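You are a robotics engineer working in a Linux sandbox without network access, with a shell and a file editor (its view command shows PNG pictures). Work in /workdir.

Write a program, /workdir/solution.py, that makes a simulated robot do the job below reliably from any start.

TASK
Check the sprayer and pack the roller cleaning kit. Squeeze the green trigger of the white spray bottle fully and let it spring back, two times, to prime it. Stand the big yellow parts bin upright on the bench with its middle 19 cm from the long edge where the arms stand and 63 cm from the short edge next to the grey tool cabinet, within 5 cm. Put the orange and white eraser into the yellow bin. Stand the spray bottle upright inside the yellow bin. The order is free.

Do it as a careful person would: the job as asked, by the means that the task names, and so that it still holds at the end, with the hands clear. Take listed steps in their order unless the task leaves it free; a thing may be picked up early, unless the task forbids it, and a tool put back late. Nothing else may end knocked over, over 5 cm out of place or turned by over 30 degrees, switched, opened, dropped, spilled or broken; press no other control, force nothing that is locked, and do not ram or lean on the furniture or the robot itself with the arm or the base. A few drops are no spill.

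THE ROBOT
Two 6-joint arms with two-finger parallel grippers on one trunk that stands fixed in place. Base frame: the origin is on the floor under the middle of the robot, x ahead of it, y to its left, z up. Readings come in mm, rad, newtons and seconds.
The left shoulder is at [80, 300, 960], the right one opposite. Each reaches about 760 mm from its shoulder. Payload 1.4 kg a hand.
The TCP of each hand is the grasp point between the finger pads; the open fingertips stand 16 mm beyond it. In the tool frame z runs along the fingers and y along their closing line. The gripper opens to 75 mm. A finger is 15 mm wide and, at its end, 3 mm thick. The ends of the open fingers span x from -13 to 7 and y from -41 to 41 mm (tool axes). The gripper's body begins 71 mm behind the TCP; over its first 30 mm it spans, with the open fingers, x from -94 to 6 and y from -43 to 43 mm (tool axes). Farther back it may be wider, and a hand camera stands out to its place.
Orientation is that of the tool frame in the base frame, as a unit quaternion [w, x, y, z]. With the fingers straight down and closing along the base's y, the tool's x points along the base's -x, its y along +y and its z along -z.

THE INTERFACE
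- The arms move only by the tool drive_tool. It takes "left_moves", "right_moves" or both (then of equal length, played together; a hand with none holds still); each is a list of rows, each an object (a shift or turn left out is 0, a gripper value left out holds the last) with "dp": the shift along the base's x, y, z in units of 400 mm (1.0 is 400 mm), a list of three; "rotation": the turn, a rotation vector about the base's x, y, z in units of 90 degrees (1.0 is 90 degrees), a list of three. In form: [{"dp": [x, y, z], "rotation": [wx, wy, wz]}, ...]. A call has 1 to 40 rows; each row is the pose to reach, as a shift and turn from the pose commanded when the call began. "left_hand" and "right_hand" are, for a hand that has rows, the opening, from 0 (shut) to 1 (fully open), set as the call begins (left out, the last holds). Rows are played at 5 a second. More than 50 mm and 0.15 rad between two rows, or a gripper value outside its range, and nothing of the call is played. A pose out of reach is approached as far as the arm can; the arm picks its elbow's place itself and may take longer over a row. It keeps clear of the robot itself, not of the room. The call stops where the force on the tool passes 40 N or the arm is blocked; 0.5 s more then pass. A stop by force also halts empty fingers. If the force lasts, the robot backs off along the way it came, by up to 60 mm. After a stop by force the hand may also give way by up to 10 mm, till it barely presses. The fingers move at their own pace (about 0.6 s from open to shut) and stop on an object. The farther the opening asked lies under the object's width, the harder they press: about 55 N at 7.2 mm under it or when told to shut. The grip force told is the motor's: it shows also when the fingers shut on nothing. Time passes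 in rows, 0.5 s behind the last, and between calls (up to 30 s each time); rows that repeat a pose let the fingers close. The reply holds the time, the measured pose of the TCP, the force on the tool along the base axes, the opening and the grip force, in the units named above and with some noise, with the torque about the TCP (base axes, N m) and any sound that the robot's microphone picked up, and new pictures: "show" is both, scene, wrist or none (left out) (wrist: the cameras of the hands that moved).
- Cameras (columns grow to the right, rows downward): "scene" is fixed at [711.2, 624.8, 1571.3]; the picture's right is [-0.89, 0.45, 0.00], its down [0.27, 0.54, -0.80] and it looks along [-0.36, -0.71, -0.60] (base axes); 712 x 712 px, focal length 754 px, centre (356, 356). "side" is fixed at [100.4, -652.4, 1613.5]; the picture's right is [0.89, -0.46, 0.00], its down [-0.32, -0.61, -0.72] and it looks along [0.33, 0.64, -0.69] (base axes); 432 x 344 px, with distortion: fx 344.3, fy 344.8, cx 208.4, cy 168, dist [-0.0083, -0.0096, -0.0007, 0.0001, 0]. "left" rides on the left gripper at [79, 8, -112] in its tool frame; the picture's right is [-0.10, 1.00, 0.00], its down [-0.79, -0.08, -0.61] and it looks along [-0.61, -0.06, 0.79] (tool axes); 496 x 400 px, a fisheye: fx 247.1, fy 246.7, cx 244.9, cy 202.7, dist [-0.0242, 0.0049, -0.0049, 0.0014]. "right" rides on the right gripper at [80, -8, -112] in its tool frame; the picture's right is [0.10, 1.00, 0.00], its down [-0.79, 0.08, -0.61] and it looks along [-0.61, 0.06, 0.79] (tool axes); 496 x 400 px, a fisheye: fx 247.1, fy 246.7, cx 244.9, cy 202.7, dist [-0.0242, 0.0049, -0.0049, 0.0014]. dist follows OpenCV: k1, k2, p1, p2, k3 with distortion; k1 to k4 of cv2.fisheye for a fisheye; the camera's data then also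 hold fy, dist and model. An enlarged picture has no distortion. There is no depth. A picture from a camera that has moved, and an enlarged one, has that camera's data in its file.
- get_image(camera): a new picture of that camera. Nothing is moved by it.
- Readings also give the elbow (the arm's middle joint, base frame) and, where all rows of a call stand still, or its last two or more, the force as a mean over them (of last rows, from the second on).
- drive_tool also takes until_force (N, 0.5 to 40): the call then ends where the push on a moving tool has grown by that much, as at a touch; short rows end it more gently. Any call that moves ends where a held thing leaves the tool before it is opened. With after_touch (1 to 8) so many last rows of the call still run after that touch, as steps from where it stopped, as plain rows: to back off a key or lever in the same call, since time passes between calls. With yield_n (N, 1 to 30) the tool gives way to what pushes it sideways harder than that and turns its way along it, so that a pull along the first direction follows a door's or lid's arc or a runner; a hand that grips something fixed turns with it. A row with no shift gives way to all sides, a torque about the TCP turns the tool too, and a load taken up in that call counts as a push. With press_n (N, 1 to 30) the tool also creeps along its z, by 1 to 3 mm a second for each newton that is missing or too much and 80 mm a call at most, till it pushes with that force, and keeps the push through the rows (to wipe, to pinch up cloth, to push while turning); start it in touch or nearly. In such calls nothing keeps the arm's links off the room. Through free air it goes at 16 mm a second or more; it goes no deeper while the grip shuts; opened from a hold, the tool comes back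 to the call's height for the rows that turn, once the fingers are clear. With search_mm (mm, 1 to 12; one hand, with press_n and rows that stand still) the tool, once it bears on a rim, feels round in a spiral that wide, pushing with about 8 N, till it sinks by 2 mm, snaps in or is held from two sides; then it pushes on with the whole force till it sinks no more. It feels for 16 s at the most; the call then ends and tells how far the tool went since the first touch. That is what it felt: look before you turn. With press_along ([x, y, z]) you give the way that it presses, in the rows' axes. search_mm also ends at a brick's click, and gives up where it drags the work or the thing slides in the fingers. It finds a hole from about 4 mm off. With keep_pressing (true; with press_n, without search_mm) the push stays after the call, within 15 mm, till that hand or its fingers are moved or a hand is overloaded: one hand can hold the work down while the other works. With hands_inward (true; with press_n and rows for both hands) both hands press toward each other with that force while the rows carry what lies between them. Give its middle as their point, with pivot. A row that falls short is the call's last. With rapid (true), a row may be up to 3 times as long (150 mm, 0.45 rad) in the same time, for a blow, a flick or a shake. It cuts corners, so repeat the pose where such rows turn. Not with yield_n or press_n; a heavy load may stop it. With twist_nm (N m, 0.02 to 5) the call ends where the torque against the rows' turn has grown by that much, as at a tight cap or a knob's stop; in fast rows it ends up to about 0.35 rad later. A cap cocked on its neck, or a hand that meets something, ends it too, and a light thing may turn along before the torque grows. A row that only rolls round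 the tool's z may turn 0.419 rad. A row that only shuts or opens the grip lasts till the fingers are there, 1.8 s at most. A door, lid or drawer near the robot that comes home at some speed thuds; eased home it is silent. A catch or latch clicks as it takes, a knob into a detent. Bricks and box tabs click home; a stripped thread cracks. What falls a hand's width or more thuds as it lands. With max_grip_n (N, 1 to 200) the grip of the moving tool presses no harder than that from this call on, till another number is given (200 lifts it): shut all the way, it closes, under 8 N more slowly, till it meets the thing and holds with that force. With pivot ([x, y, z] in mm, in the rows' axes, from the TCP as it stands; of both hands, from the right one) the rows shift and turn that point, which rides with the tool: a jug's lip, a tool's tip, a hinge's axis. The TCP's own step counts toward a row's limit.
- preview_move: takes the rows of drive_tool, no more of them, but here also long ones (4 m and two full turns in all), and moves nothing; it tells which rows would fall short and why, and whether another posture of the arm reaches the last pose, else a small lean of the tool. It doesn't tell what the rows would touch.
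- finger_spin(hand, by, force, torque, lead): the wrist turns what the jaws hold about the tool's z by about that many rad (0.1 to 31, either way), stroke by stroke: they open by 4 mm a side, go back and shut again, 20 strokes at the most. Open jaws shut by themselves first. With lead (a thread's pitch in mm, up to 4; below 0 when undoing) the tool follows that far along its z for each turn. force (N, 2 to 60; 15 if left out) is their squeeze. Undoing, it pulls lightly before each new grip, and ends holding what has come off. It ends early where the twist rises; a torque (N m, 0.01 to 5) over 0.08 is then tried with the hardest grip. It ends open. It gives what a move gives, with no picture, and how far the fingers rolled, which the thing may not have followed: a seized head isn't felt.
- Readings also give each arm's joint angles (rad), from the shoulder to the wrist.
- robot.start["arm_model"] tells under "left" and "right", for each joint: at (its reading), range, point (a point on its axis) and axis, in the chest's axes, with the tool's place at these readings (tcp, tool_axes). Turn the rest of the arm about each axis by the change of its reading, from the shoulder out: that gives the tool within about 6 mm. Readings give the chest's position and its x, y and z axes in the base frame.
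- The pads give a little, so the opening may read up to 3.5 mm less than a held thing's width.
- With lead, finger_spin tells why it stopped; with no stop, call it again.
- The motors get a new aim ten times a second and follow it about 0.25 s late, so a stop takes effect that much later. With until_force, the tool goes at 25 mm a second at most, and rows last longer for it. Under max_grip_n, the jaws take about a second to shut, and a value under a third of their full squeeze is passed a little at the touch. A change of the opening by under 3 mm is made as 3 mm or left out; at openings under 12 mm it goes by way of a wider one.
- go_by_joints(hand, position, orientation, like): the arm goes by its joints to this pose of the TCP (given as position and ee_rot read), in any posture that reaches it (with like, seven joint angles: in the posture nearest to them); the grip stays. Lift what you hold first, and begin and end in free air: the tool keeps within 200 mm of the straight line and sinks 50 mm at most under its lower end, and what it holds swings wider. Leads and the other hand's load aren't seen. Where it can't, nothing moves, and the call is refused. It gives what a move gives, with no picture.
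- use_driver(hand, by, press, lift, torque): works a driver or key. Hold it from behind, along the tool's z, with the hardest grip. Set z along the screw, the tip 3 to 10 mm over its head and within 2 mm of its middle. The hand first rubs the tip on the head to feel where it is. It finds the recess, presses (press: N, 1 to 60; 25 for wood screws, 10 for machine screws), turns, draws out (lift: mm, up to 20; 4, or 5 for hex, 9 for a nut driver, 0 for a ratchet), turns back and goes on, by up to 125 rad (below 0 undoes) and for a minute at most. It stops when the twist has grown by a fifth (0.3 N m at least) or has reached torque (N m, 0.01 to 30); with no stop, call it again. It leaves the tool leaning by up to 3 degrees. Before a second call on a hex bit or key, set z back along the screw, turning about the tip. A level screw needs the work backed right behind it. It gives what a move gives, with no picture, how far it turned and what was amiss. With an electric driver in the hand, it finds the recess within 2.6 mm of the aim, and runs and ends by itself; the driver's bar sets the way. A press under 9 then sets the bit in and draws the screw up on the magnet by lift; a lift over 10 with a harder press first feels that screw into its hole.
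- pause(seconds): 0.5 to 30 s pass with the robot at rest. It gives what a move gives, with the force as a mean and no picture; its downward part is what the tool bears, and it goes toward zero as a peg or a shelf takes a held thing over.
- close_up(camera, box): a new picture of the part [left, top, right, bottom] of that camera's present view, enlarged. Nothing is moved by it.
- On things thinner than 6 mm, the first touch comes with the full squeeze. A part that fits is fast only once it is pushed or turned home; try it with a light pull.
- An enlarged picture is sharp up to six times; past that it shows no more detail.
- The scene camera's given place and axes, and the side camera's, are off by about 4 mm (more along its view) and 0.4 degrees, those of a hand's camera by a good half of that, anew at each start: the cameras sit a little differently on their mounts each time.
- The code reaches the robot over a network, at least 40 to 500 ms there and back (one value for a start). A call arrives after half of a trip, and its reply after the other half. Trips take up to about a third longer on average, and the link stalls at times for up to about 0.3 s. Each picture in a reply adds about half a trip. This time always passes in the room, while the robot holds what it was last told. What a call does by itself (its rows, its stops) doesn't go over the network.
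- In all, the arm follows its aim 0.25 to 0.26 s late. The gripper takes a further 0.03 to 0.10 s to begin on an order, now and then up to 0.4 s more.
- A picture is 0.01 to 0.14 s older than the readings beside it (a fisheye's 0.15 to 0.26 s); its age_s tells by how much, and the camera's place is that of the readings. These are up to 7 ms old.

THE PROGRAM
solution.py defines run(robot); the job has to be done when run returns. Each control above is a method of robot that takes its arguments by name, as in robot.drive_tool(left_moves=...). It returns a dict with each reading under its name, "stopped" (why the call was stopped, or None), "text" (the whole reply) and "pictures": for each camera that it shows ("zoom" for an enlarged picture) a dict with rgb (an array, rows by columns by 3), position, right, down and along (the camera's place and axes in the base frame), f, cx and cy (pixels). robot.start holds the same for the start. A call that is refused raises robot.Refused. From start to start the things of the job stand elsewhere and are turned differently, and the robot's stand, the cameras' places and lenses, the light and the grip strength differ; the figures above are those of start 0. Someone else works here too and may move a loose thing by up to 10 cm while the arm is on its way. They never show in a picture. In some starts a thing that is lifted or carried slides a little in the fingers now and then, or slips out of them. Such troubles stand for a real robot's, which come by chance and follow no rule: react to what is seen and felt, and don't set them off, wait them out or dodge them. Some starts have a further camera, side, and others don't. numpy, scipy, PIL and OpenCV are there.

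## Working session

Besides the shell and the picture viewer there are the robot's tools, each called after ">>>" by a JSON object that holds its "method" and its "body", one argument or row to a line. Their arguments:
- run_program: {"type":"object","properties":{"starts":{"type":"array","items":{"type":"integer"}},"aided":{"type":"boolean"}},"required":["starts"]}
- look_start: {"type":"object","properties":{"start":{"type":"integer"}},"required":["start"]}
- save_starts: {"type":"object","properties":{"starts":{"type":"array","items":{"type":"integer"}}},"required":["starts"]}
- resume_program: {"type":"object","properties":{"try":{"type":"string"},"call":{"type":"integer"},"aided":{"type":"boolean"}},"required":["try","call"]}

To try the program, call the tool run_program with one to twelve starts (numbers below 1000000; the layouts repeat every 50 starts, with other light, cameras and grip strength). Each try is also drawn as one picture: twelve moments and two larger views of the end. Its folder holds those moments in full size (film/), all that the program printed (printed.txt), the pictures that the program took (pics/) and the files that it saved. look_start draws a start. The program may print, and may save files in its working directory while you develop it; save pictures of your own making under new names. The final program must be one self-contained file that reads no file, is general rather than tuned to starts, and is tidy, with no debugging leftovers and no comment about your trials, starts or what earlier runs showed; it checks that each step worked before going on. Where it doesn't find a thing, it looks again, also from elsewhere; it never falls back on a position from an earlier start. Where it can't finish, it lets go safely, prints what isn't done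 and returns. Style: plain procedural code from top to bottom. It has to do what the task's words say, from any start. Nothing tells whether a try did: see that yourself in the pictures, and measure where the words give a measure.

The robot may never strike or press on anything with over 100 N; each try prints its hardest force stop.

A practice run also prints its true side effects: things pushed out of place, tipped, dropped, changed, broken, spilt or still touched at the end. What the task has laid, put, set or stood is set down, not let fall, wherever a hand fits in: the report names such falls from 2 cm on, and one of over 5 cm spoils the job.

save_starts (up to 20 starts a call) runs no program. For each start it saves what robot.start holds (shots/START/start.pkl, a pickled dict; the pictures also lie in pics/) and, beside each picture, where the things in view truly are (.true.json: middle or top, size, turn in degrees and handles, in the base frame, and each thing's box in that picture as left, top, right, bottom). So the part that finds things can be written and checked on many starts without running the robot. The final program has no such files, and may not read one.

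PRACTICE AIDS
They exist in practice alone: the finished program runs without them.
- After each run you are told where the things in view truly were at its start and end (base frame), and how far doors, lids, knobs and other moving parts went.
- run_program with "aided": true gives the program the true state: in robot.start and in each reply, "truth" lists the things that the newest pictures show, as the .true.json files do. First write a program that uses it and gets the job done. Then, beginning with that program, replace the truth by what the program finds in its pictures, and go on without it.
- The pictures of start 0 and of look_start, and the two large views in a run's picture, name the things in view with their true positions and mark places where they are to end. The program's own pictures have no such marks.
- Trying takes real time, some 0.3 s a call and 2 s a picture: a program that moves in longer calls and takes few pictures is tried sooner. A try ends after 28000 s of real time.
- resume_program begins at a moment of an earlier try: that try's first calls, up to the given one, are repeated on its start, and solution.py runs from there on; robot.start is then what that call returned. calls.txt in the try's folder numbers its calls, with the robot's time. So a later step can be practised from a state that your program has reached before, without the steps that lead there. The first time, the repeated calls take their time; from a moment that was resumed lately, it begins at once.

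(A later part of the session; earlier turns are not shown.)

```bash
cd /workdir && cat src/p3_vision.py
```

```text
# ---------------------------------------------------------------- pictures

def make_view(picture, tool=None, opening=75.0):
    """A picture with its camera's axes, its colour scores (over 0 on the colour) and the hand in it."""
    view = dict(picture)
    view["axes"] = Rotation.from_matrix(np.array([picture[k] for k in ("right", "down", "along")])).as_matrix()
    view["position"] = np.array(picture["position"], float)
    view["tool"] = tool
    view["hand"] = None if tool is None else hand_model(opening)
    rgb = view["smooth"] = cv2.GaussianBlur(picture["rgb"].astype(np.float32), (0, 0), 0.8) + 6
    red, yellow = np.log(rgb[..., 0] / rgb[..., 1]), np.log(rgb[..., 1] / rgb[..., 2])
    view["yellow"] = np.minimum.reduce([yellow - 0.53, 2 * (0.43 - red), 2 * (red + 0.02)])
    lettering = np.ones((2 * int(picture["f"] / 350) + 1,) * 2)
    view["orange"] = cv2.morphologyEx(np.minimum(red - 0.37, yellow - 0.4 * red), cv2.MORPH_CLOSE, lettering)
    view["green"] = np.minimum.reduce([0.5 * yellow - red - 0.15, -2 * red - 0.04, 2 * yellow - 0.06])
    view["warmth"] = red + yellow
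    view["wood"] = np.minimum.reduce([red + yellow - 0.23, 2 * (0.52 - yellow), 2 * (0.36 - red), 2 * yellow - red])
    return view


def lens(view, radius):
    """Radial distortion: of the angle for a fisheye, else of its tangent."""
    k = view.get("dist")
    if k is None:
        return radius
    terms = k if view.get("model") == "fisheye" else (k[0], k[1], k[4])
    return radius * (1 + sum(term * radius ** (2 * n + 2) for n, term in enumerate(terms)))


def project(view, points):
    """Pixels (column, row) of points; far outside the picture for points behind the camera."""
    local = (np.asarray(points, float) - view["position"]) @ view["axes"].T
    angle = np.arctan2(np.linalg.norm(local[..., :2], axis=-1), local[..., 2])[..., None]
    radius = np.minimum(angle, 1.4) if view.get("model") == "fisheye" else np.tan(np.minimum(angle, 1.1))
    offset = unit(local[..., :2]) * lens(view, radius)
    return offset * [view["f"], view.get("fy", view["f"])] + [view["cx"] - 0.5, view["cy"] - 0.5]


def sight(view, pixels):
    """Unit rays through pixels."""
    offset = (np.asarray(pixels, float) - [view["cx"] - 0.5, view["cy"] - 0.5]) / [view["f"], view.get("fy", view["f"])]
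    seen = np.linalg.norm(offset, axis=-1, keepdims=True)
    radius = seen.copy()
    for _ in range(5):
        radius += seen - lens(view, radius)
    angle = radius if view.get("model") == "fisheye" else np.arctan(radius)
    return np.concatenate([unit(offset) * np.sin(angle), np.cos(angle)], axis=-1) @ view["axes"]


def on_level(view, pixels, z):
    """Where the rays through pixels meet the height z; far away where they do not."""
    rays = sight(view, pixels)
    reach = (z - view["position"][2]) / np.where(np.abs(rays[..., 2:]) < 1e-6, 1e-6, rays[..., 2:])
    return view["position"] + rays * np.where(reach > 0, reach, 1e5)


def in_sight(view, pixels, distance):
    """Which pixels lie in the picture and show that distance without the own hand in front."""
    height, width = view["rgb"].shape[:2]
    clear = (pixels > 1).all(1) & (pixels < [width - 2, height - 2]).all(1)
    if view.get("model") == "fisheye":
        clear &= np.linalg.norm(pixels - [view["cx"], view["cy"]], axis=1) < 1.04 * view["f"]
    if view["hand"] is not None:
        origin = apply(np.linalg.inv(view["tool"]), view["position"])
        clear &= cast(view["hand"], origin, sight(view, pixels) @ view["tool"][:3, :3])[1] >= distance
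    return clear


def sample(image, pixels):
    return cv2.remap(image, pixels[..., 0].astype(np.float32), pixels[..., 1].astype(np.float32),
                     cv2.INTER_LINEAR, borderMode=cv2.BORDER_REPLICATE)


def pixel_size(view, point):
    return np.linalg.norm(point - view["position"]) / view["f"]


# ---------------------------------------------------------------- fitting a model to pictures

def render(view, model, pose, pixels):
    origin = apply(np.linalg.inv(pose), view["position"])
    return cast(model, origin, sight(view, pixels) @ pose[:3, :3])


def pixel_grid(centre, step, half_count):
    offsets = np.arange(-half_count, half_count + 1) * step
    return np.stack(np.meshgrid(offsets + centre[0], offsets + centre[1]), axis=-1)


def overlap(view, model, pose):
    """Samples of the colour in both model and picture, in the model alone, and in the picture alone."""
    middle = apply(pose, model["middle"])
    step = 1.2 * model["radius"] / pixel_size(view, middle) / 35
    grid = pixel_grid(project(view, middle), step, 35)
    paint, distance = render(view, model, pose, grid.reshape(-1, 2))
    distance = np.where(paint < 0, np.linalg.norm(middle - view["position"]), distance)
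    usable = in_sight(view, grid.reshape(-1, 2), distance) & (paint != 2)
    seen = sample(view[model["colour"]], grid).ravel() > 0
    near = cv2.dilate((paint == 1).reshape(71, 71).astype(np.uint8), np.ones((13, 13))).ravel() > 0
    tinted = sample(view["warmth"], grid).ravel() > 0.3
    return np.array([(usable & seen & (paint == 1)).sum(),
                     (usable & ~seen & (paint == 1)).sum() + 0.3 * (usable & tinted & (paint == 0)).sum(),
                     (usable & seen & near & (paint != 1)).sum()])


def agreement(view, model, pose):
    """From 0 to 1: how well the model at this pose covers its colour in the picture."""
    both, missing, extra = overlap(view, model, pose)
    return both / (both + missing + extra + 5)


def outline(view, model, pose):
    """Visible points on the border of the model's colour, with the picture's direction out of it."""
    origin = apply(np.linalg.inv(pose), view["position"])
    points, tangents, first, second = model["edges"].transpose(1, 0, 2)
    facing = np.minimum(((points - origin) * first).sum(1), ((points - origin) * second).sum(1)) < 0
    points, tangents = points[facing], tangents[facing]
    across = unit(np.cross(tangents, points - origin))
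    distance = np.linalg.norm(points - origin, axis=1)
    paint_a, reach_a = cast(model, origin, unit(points - 0.04 * across - origin))
    paint_b, reach_b = cast(model, origin, unit(points + 0.04 * across - origin))
    border = ((paint_a == 1) != (paint_b == 1)) & (paint_a != 2) & (paint_b != 2)
    border &= np.minimum(reach_a, reach_b) > distance - 1.5
    pixels = project(view, apply(pose, points))
    border &= in_sight(view, pixels, distance)
    along = unit(project(view, apply(pose, points + 0.1 * tangents)) - pixels)
    normals = np.c_[along[:, 1], -along[:, 0]]
    outward = project(view, apply(pose, points + across * np.where(paint_a == 1, 0.1, -0.1)[:, None])) - pixels
    normals *= np.sign((outward * normals).sum(1))[:, None]
    return points[border], pixels[border], normals[border]


def border_offsets(score, pixels, normals, reach):
    """How far along each normal the colour's nearest border lies; nan where there is none."""
    steps = np.linspace(-reach, reach, 2 * int(min(40, reach * 1.5) + 2) + 1)
    values = sample(score, pixels[:, None] + steps[:, None] * normals[:, None])
    falls = (values[:, :-1] > 0) & (values[:, 1:] <= 0)
    places = steps[:-1] + (steps[1] - steps[0]) * values[:, :-1] / np.maximum(values[:, :-1] - values[:, 1:], 1e-6)
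    places = np.where(falls, places, np.inf)
    nearest = places[np.arange(len(places)), np.abs(places).argmin(1)]
    return np.where(np.isfinite(nearest), nearest, np.nan)


def contrast_offsets(rgb, pixels, normals, reach):
    """How far along each normal the sharpest change of the picture lies; nan where there is none."""
    steps = np.linspace(-reach, reach, 26)
    values = sample(rgb, pixels[:, None] + steps[:, None] * normals[:, None])
    change = np.linalg.norm(np.diff(values, axis=1), axis=2)
    weight = np.maximum(change - 0.7 * change.max(1, keepdims=True), 0) + 1e-9
    places = (weight * (steps[1:] + steps[:-1]) / 2).sum(1) / weight.sum(1)
    return np.where(change.sum(1) > 18, places, np.nan)


def nudged(pose, change, about):
    """The pose shifted by change[:3] and turned by change[3:] about a point of the thing."""
    axes = turn(change[3:]) @ pose[:3, :3]
    return make_pose(apply(pose, about) + change[:3] - axes @ about, axes)


def refine(view, model, pose, prior, leeway, reach):
    """Pull the model's outline onto the colour's border, from reach mm off, then onto the sharp edges.

    leeway holds how far the three shifts and three turns are expected to differ from prior.
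    """
    about = model["middle"]
    passes = [(reach * part, False) for part in (1, 1, 0.7, 0.5, 0.3, 0.2)] + [(2.2, True), (1.6, True), (1.2, True)]
    for span, sharp in passes:
        points, pixels, normals = outline(view, model, pose)
        if len(points) < 8:
            break
        size = pixel_size(view, apply(pose, about))
        span = max(span / size, 2.5)
        gaps = (contrast_offsets(view["smooth"], pixels, normals, span) if sharp
                else border_offsets(view[model["colour"]], pixels, normals, span))
        slopes = np.array([((project(view, apply(nudged(pose, change, about), points)) - pixels) * normals).sum(1)
                           for change in 0.1 * np.eye(6)]).T / 0.1
        noise = 1.5 * max(1.0, 0.01 * model["radius"] / size) * np.hypot(1, gaps / (0.3 * span))
        found = np.isfinite(gaps)
        drift = np.r_[apply(prior, about) - apply(pose, about), turn_vector(prior[:3, :3] @ pose[:3, :3].T)]
        change = np.linalg.lstsq(np.vstack([(slopes / noise[:, None])[found], np.diag(1 / np.array(leeway))]),
                                 np.r_[(gaps / noise)[found], drift / leeway], rcond=None)[0]
        pose = nudged(pose, change, about)
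    return pose


def best_shift(view, model, pose):
    """Slide the model's picture over the colour. Gives the match (0 to 1) and the pose moved to it."""
    middle = apply(pose, model["middle"])
    centre = project(view, middle)
    step = 1.2 * model["radius"] / pixel_size(view, middle) / 18
    paint = render(view, model, pose, pixel_grid(centre, step, 18).reshape(-1, 2))[0].reshape(37, 37)
    shape = (paint == 1).astype(np.float32)
    around = cv2.dilate(shape, np.ones((7, 7))) * (paint != 2)
    seen = (sample(view[model["colour"]], pixel_grid(centre, step, 32)) > 0).astype(np.float32)
    both = cv2.matchTemplate(seen, shape, cv2.TM_CCORR)
    match = both / (shape.sum() + cv2.matchTemplate(seen, around.astype(np.float32), cv2.TM_CCORR) - both + 1)
    row, column = np.unravel_index(match.argmax(), match.shape)
    pixel = centre + step * np.array([column - 14, row - 14])
    if view["tool"] is None:
        spot = on_level(view, pixel, middle[2])
    else:
        spot = view["position"] + sight(view, pixel) * np.linalg.norm(middle - view["position"])
    return match.max(), shifted(pose, spot - middle)


def within_work_area(point):
    return 200 < point[0] < 900 and abs(point[1]) < 800


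def spots_behind(view, pixel, z):
    """Places at about the height z that a pixel may show: a nearly level ray allows several."""
    ray = sight(view, pixel)
    if abs(ray[2]) > 0.35:
        return [on_level(view, pixel, z)]
    return [view["position"] + ray * reach for reach in 120 * 1.25 ** np.arange(12)
            if abs(view["position"][2] + ray[2] * reach - z) < 20 + 0.1 * reach]


def guesses(view, model, rests):
    """Rough poses, best first, from the patches of the model's colour. rests: the ways it can rest."""
    mask = cv2.morphologyEx((view[model["colour"]] > 0).astype(np.uint8), cv2.MORPH_OPEN, np.ones((2, 2)))
    _, _, stats, centres = cv2.connectedComponentsWithStats(mask)
    patches = [k for k in np.argsort(-stats[:, 4]) if k > 0 and stats[k, 4] >= 10][:10]
    found = []
    for rest in rests:
        middle, tried = apply(rest, model["middle"]), []
        for patch in patches:
            for spot in spots_behind(view, centres[patch], middle[2]):
                area = stats[patch, 4] * (pixel_size(view, spot) / model["radius"]) ** 2
                if not within_work_area(spot) or not 0.08 < area < 5 or any(
                        np.linalg.norm(spot - other) < 0.4 * model["radius"] for other in tried):
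                    continue
                tried.append(spot)
                for yaw in range(0, 360, 15):
                    pose = make_pose([0, 0, 0], turn(UP * yaw)) @ rest
                    found.append(best_shift(view, model, shifted(pose, spot - apply(pose, model["middle"]))))
    return [pose for match, pose in sorted(found, key=lambda item: -item[0]) if match > 0.2]


def fit(view, model, guess, tilt=3.0, spin=30.0):
    """The pose near a guess that explains the picture best, and how well (0 to 1).

    In a hand's picture a resting thing may seem raised and tilted, as the hand is not quite where it is read.
    """
    leeway = [40, 40, 0.3, 0.1, 0.1, spin] if view["tool"] is None else [40, 40, 15, tilt, tilt, spin]
    pose = refine(view, model, guess, guess, leeway, 0.25 * model["radius"])
    return pose, agreement(view, model, pose)


def reversed_pose(model, pose):
    """The same thing turned end for end about the middle of its colour."""
    return nudged(pose, np.array([0, 0, 0, 0, 0, 180.0]), model["middle"])


def search(view, model, rests):
    """The pose anywhere in the picture that explains it best, and how well (0 to 1)."""
    tried, fits = [], [(None, 0.0)]
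    for guess in guesses(view, model, rests):
        if len(tried) < 5 and not any(alike(model, guess, other, 0.5 * model["radius"], 40) for other in tried):
            tried.append(guess)
            fits.append(fit(view, model, guess))
    best = max(fits, key=lambda item: item[1])
    if best[0] is not None:
        fits.append(fit(view, model, reversed_pose(model, best[0])))
    return max(fits, key=lambda item: item[1])


def alike(model, first, second, distance, angle):
    return (np.linalg.norm(apply(first, model["middle"]) - apply(second, model["middle"])) < distance
            and np.linalg.norm(turn_vector(first[:3, :3] @ second[:3, :3].T)) < angle)
```

```bash
cd /workdir && cat src/p4_arm.py src/p5_look.py
```

```text
# ---------------------------------------------------------------- arms

JOINTS = [0, 1, 3, 4, 5, 6]
STIFFNESS_NM = np.array([65.0, 65.0, 60.0, 9.0, 9.0, 9.0])
DROOP = 3.0
HAND_BALLS = np.array([(79, 0, -112, 24), (45, 0, -112, 10), (-43, 0, -100, 36), (-43, 0, -135, 36),
                       (-43, 0, -170, 36), (-100, 0, -167, 42)]
                      + [(x, y, -68, 20) for x in (-80, -42, -6) for y in (-38, 0, 38)], float)


class Failed(Exception):
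    """A step could not be done."""


def joints_now(cell, hand):
    return np.array(cell["now"][hand + "_joint angles"])[JOINTS]


def tool_now(cell, hand):
    w, x, y, z = cell["now"][hand + "_ee_rot"]
    return make_pose(cell["now"][hand + "_position"], Rotation.from_quat([x, y, z, w]).as_matrix())


def opening_now(cell, hand):
    return cell["now"][hand + "_opening"]


def read_arm(start, hand):
    model = start["arm_model"][hand]
    chest = make_pose(start["chest position"], np.array(start["chest axes"]).T)
    return {"at": np.array(model["at"])[JOINTS], "range": np.array(model["range"])[JOINTS],
            "points": apply(chest, np.array(model["point"])[JOINTS]),
            "axes": unit(np.array(model["axis"])[JOINTS]) @ chest[:3, :3].T,
            "tool": chest @ make_pose(model["tcp"], Rotation.from_matrix(np.array(model["tool_axes"]).T).as_matrix())}


def forward(arm, joints):
    """The tool's pose at these joint angles, with each joint's place and axis."""
    moved, points, axes = np.eye(4), [], []
    turns = Rotation.from_rotvec(arm["axes"] * (joints - arm["at"])[:, None]).as_matrix()
    for point, axis, rotation in zip(arm["points"], arm["axes"], turns):
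        points.append(apply(moved, point))
        axes.append(moved[:3, :3] @ axis)
        moved = moved @ make_pose(point - rotation @ point, rotation)
    return moved @ arm["tool"], np.array(points), np.array(axes)


def inverse(arm, target, joints=None):
    """Joint angles that reach the target, and the room left: degrees to a stop or mm to full stretch (-1: none)."""
    low, high = arm["range"].T
    if joints is None:
        swing = np.radians(heading(target[:3, 3] - arm["points"][0])) * arm["axes"][0, 2]
        joints = np.array([swing, 0.3, 1.5, 0.3, 1.57, 0.0])
    for _ in range(30):
        tool, points, axes = forward(arm, joints)
        error = np.r_[target[:3, 3] - tool[:3, 3], 3.5 * turn_vector(target[:3, :3] @ tool[:3, :3].T)]
        if np.linalg.norm(error) < 0.5:
            upper, lower, span = np.linalg.norm(points[[2, 3, 3]] - points[[1, 2, 1]], axis=1)
            return joints, min(np.degrees(np.minimum(joints - low, high - joints).min()), upper + lower - span)
        slopes = np.vstack([np.cross(axes, tool[:3, 3] - points).T, 200 * axes.T])
        change = slopes.T @ np.linalg.solve(slopes @ slopes.T + 100 * np.eye(6), error)
        joints = np.clip(joints + change / max(1.0, np.abs(change).max() / 0.5), low, high)
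    return joints, -1.0


def clearance(arm, joints, obstacles):
    """The least gap of hand and forearm (fingers aside) from the bench and from (model, pose) obstacles."""
    tool, points, _ = forward(arm, joints)
    centres = np.vstack([apply(tool, HAND_BALLS[:, :3]), np.linspace(points[2], points[3], 6)])
    radii = np.r_[HAND_BALLS[:, 3], [38] * 5, 46]
    gaps = [centres[:, 2] - BENCH_Z] + [distance_to(model, pose, centres) for model, pose in obstacles]
    return float((np.min(gaps, axis=0) - radii).min())


def ease(arm, poses, obstacles=()):
    """How much room a run of poses leaves, at the joints' stops and at obstacles: under 0 it is not possible."""
    joints, least = None, np.inf
    for pose in poses:
        joints, slack = inverse(arm, pose, joints)
        least = min(least, slack, clearance(arm, joints, obstacles))
        if slack < 0:
            break
    return least


def between(first, second, part):
    change = turn_vector(second[:3, :3] @ first[:3, :3].T)
    return make_pose(first[:3, 3] + part * (second - first)[:3, 3], turn(part * change) @ first[:3, :3])


def spaced(poses, step):
    """Rows along a run of poses: at most step mm apart, gathering and losing speed smoothly."""
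    lengths = [max(np.linalg.norm((b - a)[:3, 3]) / step, 1e-6,
                   np.linalg.norm(turn_vector(b[:3, :3] @ a[:3, :3].T)) / min(7.0, 0.25 * step))
               for a, b in zip(poses, poses[1:])]
    marks = np.r_[0, np.cumsum(lengths)]
    count = int(np.ceil(marks[-1])) + 2 if marks[-1] > 0.5 else 1
    speeds = np.minimum(1.0, np.minimum(np.arange(1, count + 1), np.arange(count, 0, -1)) / 3)
    places = np.interp(np.cumsum(speeds) / speeds.sum() * marks[-1], marks, np.arange(len(poses)))
    index = np.minimum(places.astype(int), len(poses) - 2)
    return [between(poses[k], poses[k + 1], place - k) for k, place in zip(index, places)]


def braced(arm, pose, load_n):
    """The pose to command so that the soft arm holds this pose under a load."""
    if load_n == 0:
        return pose
    joints = inverse(arm, pose)[0]
    tool, points, axes = forward(arm, joints)
    torques = np.cross(axes, tool[:3, 3] - points)[:, 2] * load_n / 1000
    return forward(arm, joints + torques / STIFFNESS_NM)[0] @ np.linalg.inv(tool) @ pose


def drive(cell, hand, commands):
    """Play a run of commanded poses. Raises Failed if the robot stops short."""
    commands = commands + commands[-1:]
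    while commands:
        batch, commands, origin = commands[:40], commands[40:], cell["commands"][hand]
        moves = [{"dp": ((row - origin)[:3, 3] / 400).tolist(),
                  "rotation": (turn_vector(row[:3, :3] @ origin[:3, :3].T) / 90).tolist()} for row in batch]
        cell["now"] = cell["robot"].drive_tool(**{hand + "_moves": moves})
        cell["commands"][hand] = batch[-1]
        note_move(cell, hand, moves[-1])  #DBG
        if cell["now"]["stopped"]:
            cell["commands"][hand] = tool_now(cell, hand)
            raise Failed(f"the {hand} arm was {cell['now']['stopped']}")


def follow(cell, hand, poses, step, keep_lead):
    """Move the tool through the poses. The command's lead over the tool is kept, or fades on the way."""
    rows = [braced(cell["arms"][hand], row, cell["loads"][hand])
            for row in [tool_now(cell, hand)] + spaced([tool_now(cell, hand)] + list(poses), step)]
    command = cell["commands"][hand]
    lead = np.r_[(command - rows[0])[:3, 3], turn_vector(command[:3, :3] @ rows[0][:3, :3].T)]
    parts = np.ones(len(rows)) if keep_lead else np.linspace(1, 0, len(rows))
    cell["target"] = poses[-1]  #DBG
    drive(cell, hand, [nudged(row, part * lead, np.zeros(3)) for row, part in zip(rows, parts)][1:])


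def go(cell, hand, poses, step=35.0, within=None):
    """Move the tool through the poses; with within, correct until the readings are that near to the last."""
    follow(cell, hand, poses, step, near(tool_now(cell, hand), poses[-1], 15))
    for _ in range(5 if within else 0):
        if not near(tool_now(cell, hand), poses[-1], within):
            follow(cell, hand, poses[-1:], step, True)


def bear(cell, hand, load_n):
    """Take up a load without moving; with none, hand all over to what is below and press on nothing."""
    cell["loads"][hand] = load_n
    cell["target"] = tool_now(cell, hand)  #DBG
    drive(cell, hand, spaced([cell["commands"][hand], braced(cell["arms"][hand], tool_now(cell, hand), load_n)], 10))


def set_fingers(cell, hand, opening, rows=5):
    """Open or shut the fingers with the arm at rest. Gives the opening that they come to."""
    cell["now"] = cell["robot"].drive_tool(**{hand + "_moves": [{"dp": [0, 0, 0]}] * rows,
                                              hand + "_hand": opening / 75})
    note_move(cell, hand, None)  #DBG
    return opening_now(cell, hand)


def tucked(cell, hand, azimuth=0.0, dip=55.0, height=210.0, reach=235.0):
    """A pose with the hand drawn back toward its shoulder, clear of all that stands on the bench."""
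    foot = cell["arms"][hand]["points"][0] * [1, 1, 0]
    return make_pose(foot + reach * direction(azimuth) + UP * (BENCH_Z + height), hand_axes(azimuth, dip))


def tuck(cell, hand):
    azimuth = 0.0 if cell["goal"] is None else bearing(cell, hand, cell["goal"][:3, 3])
    if not near(tool_now(cell, hand), tucked(cell, hand, azimuth), 12):
        travel(cell, hand, tucked(cell, hand, azimuth))


def bearing(cell, hand, point):
    return heading(point - cell["arms"][hand]["points"][0])


def obstacles_but(cell, *names):
    return [(MODELS[name], pose) for name, pose in cell["places"].items() if name not in names + ("eraser",)]


def travel(cell, hand, target, step=40.0, within=None):
    """Go to a pose by the joints, straight or by way of the tucked pose, whichever keeps clear of things."""
    arm, obstacles = cell["arms"][hand], obstacles_but(cell)
    start, (end, slack) = joints_now(cell, hand), inverse(arm, target)
    if slack < 0:
        raise Failed(f"a pose is out of the {hand} arm's reach")
    here, there = (inverse(arm, tucked(cell, hand, bearing(cell, hand, pose[:3, 3])))[0]
                   for pose in (tool_now(cell, hand), target))
    routes = []
    for detour, stations in enumerate(([start, end], [start, there, end], [start, here, there, end])):
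        route = np.vstack([np.linspace(a, b, 11)[1:] for a, b in zip(stations, stations[1:])])
        poses = [forward(arm, joints)[0] for joints in route]
        gaps = [clearance(arm, joints, obstacles) for joints in route]
        for pose in poses:
            tips = apply(pose, [(0, -40, 10), (0, 40, 10), (-30, -45, -25), (-30, 45, -25)])
            gaps += [tips[:, 2].min() - BENCH_Z] + [distance_to(*obstacle, tips).min() for obstacle in obstacles]
        routes.append((min(min(gaps), 35) - 4 * detour, poses))
    go(cell, hand, max(routes, key=lambda route: route[0])[1][:-1] + [target], step, within)


# ---------------------------------------------------------------- looking

def view_of(cell, camera, picture):
    if camera not in cell["arms"]:
        return make_view(picture)
    tool = tool_now(cell, camera)
    view = make_view(picture, tool, opening_now(cell, camera))
    view["position"] += tool[:3, :3] @ cell["mounts"][camera]
    return view


def look(cell, camera):
    reply = cell["robot"].get_image(camera=camera)
    note_picture(cell, camera, reply)  #DBG
    return view_of(cell, camera, reply["pictures"][camera])


def look_closely(cell, camera, point, radius):
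    """An enlarged picture of the room round a point; the plain one where that point is not in view."""
    first = cell["first views"][camera]
    if camera in cell["arms"]:
        point = apply(first["tool"] @ np.linalg.inv(tool_now(cell, camera)), point)
    size = np.array(first["rgb"].shape[1::-1])
    centre = project(first, point)
    half = np.clip(radius / pixel_size(first, point) * size / size[1], size / 14, size / 3)
    if (centre < 0).any() or (centre > size).any():
        return look(cell, camera)
    centre = np.clip(centre, half, size - half)
    reply = cell["robot"].close_up(camera=camera, box=[int(edge) for edge in np.r_[centre - half, centre + half]])
    note_picture(cell, camera, reply)  #DBG
    return view_of(cell, camera, reply["pictures"]["zoom"])


def measure_mount(cell, hand):
    """Find how the hand's camera truly sits, from where it shows the open fingertips against the wall."""
    tool = tool_now(cell, hand)
    view = look_closely(cell, hand, apply(tool, [7, 0, 10]), 48)
    ahead, across = np.meshgrid(np.arange(30, -10, -0.2), np.arange(-55, 55, 0.2), indexing="ij")
    flat = np.stack([np.full_like(ahead, 7.0), across, ahead], axis=-1)
    grey = sample(view["smooth"].mean(2), project(view, apply(tool, flat)))
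    dark = grey < (np.percentile(grey, 2) + np.median(grey)) / 2
    patches = cv2.connectedComponents(dark.astype(np.uint8))[1]
    camera = apply(np.linalg.inv(tool), view["position"])
    rows, gaps = [], []
    for side in (-1, 1):
        roots = patches[-1][dark[-1] & (np.abs(across[-1] - side * 39) < 10)]
        if len(roots) == 0:
            return False
        finger = patches == np.bincount(roots).argmax()
        front = ahead[finger].max()
        seen = np.array([7.0, across[finger & (ahead > front - 1.5)].mean(), front])
        ray = unit(seen - camera)
        rows.append(np.eye(3) - np.outer(ray, ray))
        gaps.append(rows[-1] @ (np.array([7.0, side * (opening_now(cell, hand) / 2 + 1.2), 14.5]) - camera))
    offset = np.linalg.lstsq(np.vstack(rows), np.concatenate(gaps), rcond=None)[0]
    note('mount', offset)  #DBG
    if np.linalg.norm(offset) > 14:
        return False
    cell["mounts"][hand] = cell["mounts"][hand] + offset
    return True


def edge_points(view, lines):
    """Where scan lines on the bench's plane, which run from outside inward, first pass onto the wood."""
    pixels = project(view, lines)
    usable = in_sight(view, pixels.reshape(-1, 2), 1e4).reshape(pixels.shape[:2])
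    wood = sample(view["wood"], pixels) > 0
    plain = ~wood & (sample(view["yellow"], pixels) < 0)
    inside, outside = (np.lib.stride_tricks.sliding_window_view(part & usable, 9, axis=1).all(2)
                       for part in (wood, plain))
    first = inside & (np.cumsum(inside, axis=1) == 1)
    return lines[:, 9:-8][outside[:, :-9] & first[:, 9:]]


def straight_line(points, along):
    """The line, within 15 degrees of along, that most points lie on: a point, its direction, their number."""
    best = np.zeros(len(points), bool)
    for azimuth in heading(along) + np.arange(-15, 15.1, 0.5):
        offsets = points @ direction(azimuth + 90)
        near = np.abs(offsets[:, None] - offsets) < 4
        if len(points) and near.sum(1).max() > best.sum():
            best = near[near.sum(1).argmax()]
    if best.sum() < 8:
        return None
    middle = points[best].mean(0)
    way = np.linalg.svd(points[best] - middle)[2][0]
    return middle, way * np.sign(way @ along), best.sum()


def long_edge_in(view):
    """The bench's edge toward the robot. From outside the wood ends at the lower rim of the top."""
    x, y = np.meshgrid(np.arange(200, 600, 2.0), np.arange(-800, 800, 8.0))
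    line = straight_line(edge_points(view, np.stack([x, y, np.full_like(x, BENCH_Z)], axis=-1)), direction(90))
    if line is None or (line[0] - view["position"]) @ np.cross(line[1], UP) < 0:
        return line
    return on_level(view, project(view, line[0]), BENCH_Z - BENCH_TOP) + UP * BENCH_TOP, line[1], line[2]


def short_edge_in(view, bench):
    """A point of the bench's right-hand end. bench: a pose on the long edge with x across the bench."""
    y, x = np.meshgrid(np.arange(-1000, -400, 2.0), np.arange(20, 260, 4.0))
    line = straight_line(edge_points(view, apply(bench, np.stack([x, y, 0 * x], axis=-1))), bench[:3, 0])
    if line is None:
        return None
    near = view["position"] if view["tool"] is None else view["tool"][:3, 3]
    return line[0] + line[1] * ((near - line[0]) @ line[1])


def spot_with(cell, camera, name):
    """Search one camera's picture for a thing and confirm it in an enlargement. Gives its pose or None."""
    model, rests = MODELS[name], [make_pose(UP * BENCH_Z)]
    view = look(cell, camera)
    pose, score = search(view, model, rests)
    if score > 0.3 and name != "bin":
        view = look_closely(cell, camera, apply(pose, model["middle"]), 2.0 * model["radius"])
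        pose, score = max(search(view, model, rests), fit(view, model, pose), key=lambda item: item[1])
    note_fit(cell, name, view, pose, score)  #DBG
    if score < 0.7:
        return None
    return pose if view["tool"] is None else upright(pose, view["tool"][:3, 3])


def locate(cell, name):
    """Find a thing: with the fixed cameras, and failing that with the hands' cameras from several places."""
    lookouts = [(camera, None, None) for camera in cell["fixed cameras"]]
    lookouts += [(hand, side * azimuth, dip) for azimuth in (-15, -45, 20)
                 for hand, side in (("left", 1), ("right", -1)) for dip in ([20] if name == "sprayer" else [60])]
    for camera, azimuth, dip in lookouts:
        if azimuth is not None:
            travel(cell, camera, tucked(cell, camera, azimuth, dip, 240))
        pose = spot_with(cell, camera, name)
        if pose is not None:
            cell["places"][name] = pose
            return pose
    raise Failed(f"the {name} was not found")


def glimpse(cell, hand, name, expected, tilt, reach):
    """The pose of a thing near where it is expected, as the hand's camera and readings have it; else None."""
    model = MODELS[name]
    spin, least = (4.0, 0.55) if name == "sprayer" else (15.0, 0.68)
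    if name == "bin":
        view = look(cell, hand)
    else:
        view = look_closely(cell, hand, apply(expected, model["middle"]), 1.7 * model["radius"] + 0.3 * reach)
    pose, score = fit(view, model, expected, tilt, spin)
    if score < 0.85:
        pose, score = max((pose, score), fit(view, model, best_shift(view, model, expected)[1], tilt, spin),
                          key=lambda item: item[1])
    note_fit(cell, name, view, pose, score)  #DBG
    return pose if score > least and alike(model, pose, expected, reach, 20) else None


def see_from_hand(cell, hand, name, expected, tilt=3.0, reach=60.0):
    pose = glimpse(cell, hand, name, expected, tilt, reach)
    if pose is None:
        raise Failed(f"the {name} is not where it was seen")
    return pose


def aim(tool, seen, grip):
    """The readings at which the tool stands at grip (a pose in the thing's frame), the thing being upright.

    A thing that seems to lean shows how the hand is turned against its readings; the way to it is turned back.
    """
    return make_pose((upright(seen, tool[:3, 3]) @ grip)[:3, 3], (seen @ grip)[:3, :3])


def home_in(cell, hand, name, grip, stops):
    """Close in on a grip along the fingers, looking and correcting at each stop (mm short of it, mm allowed).

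    Gives the readings at which the tool will be at the grip, and notes where the thing stands.
    """
    tool = tool_now(cell, hand)
    seen = see_from_hand(cell, hand, name, cell["places"][name])
    for short, allowed in stops:
        waiting = backed(grip, short)
        for _ in range(3):
            target = aim(tool, seen, waiting)
            note('  home_in', short, 'off', (np.linalg.inv(tool) @ target)[:3, 3], turn_vector((np.linalg.inv(tool) @ target)[:3, :3]))  #DBG
            if near(tool, target, allowed):
                break
            go(cell, hand, [target], 18, allowed)
            tool = tool_now(cell, hand)
            seen = see_from_hand(cell, hand, name, target @ np.linalg.inv(waiting), 1.0, 25)
    cell["places"][name] = upright(seen, tool[:3, 3])
    return aim(tool, seen, grip)
```

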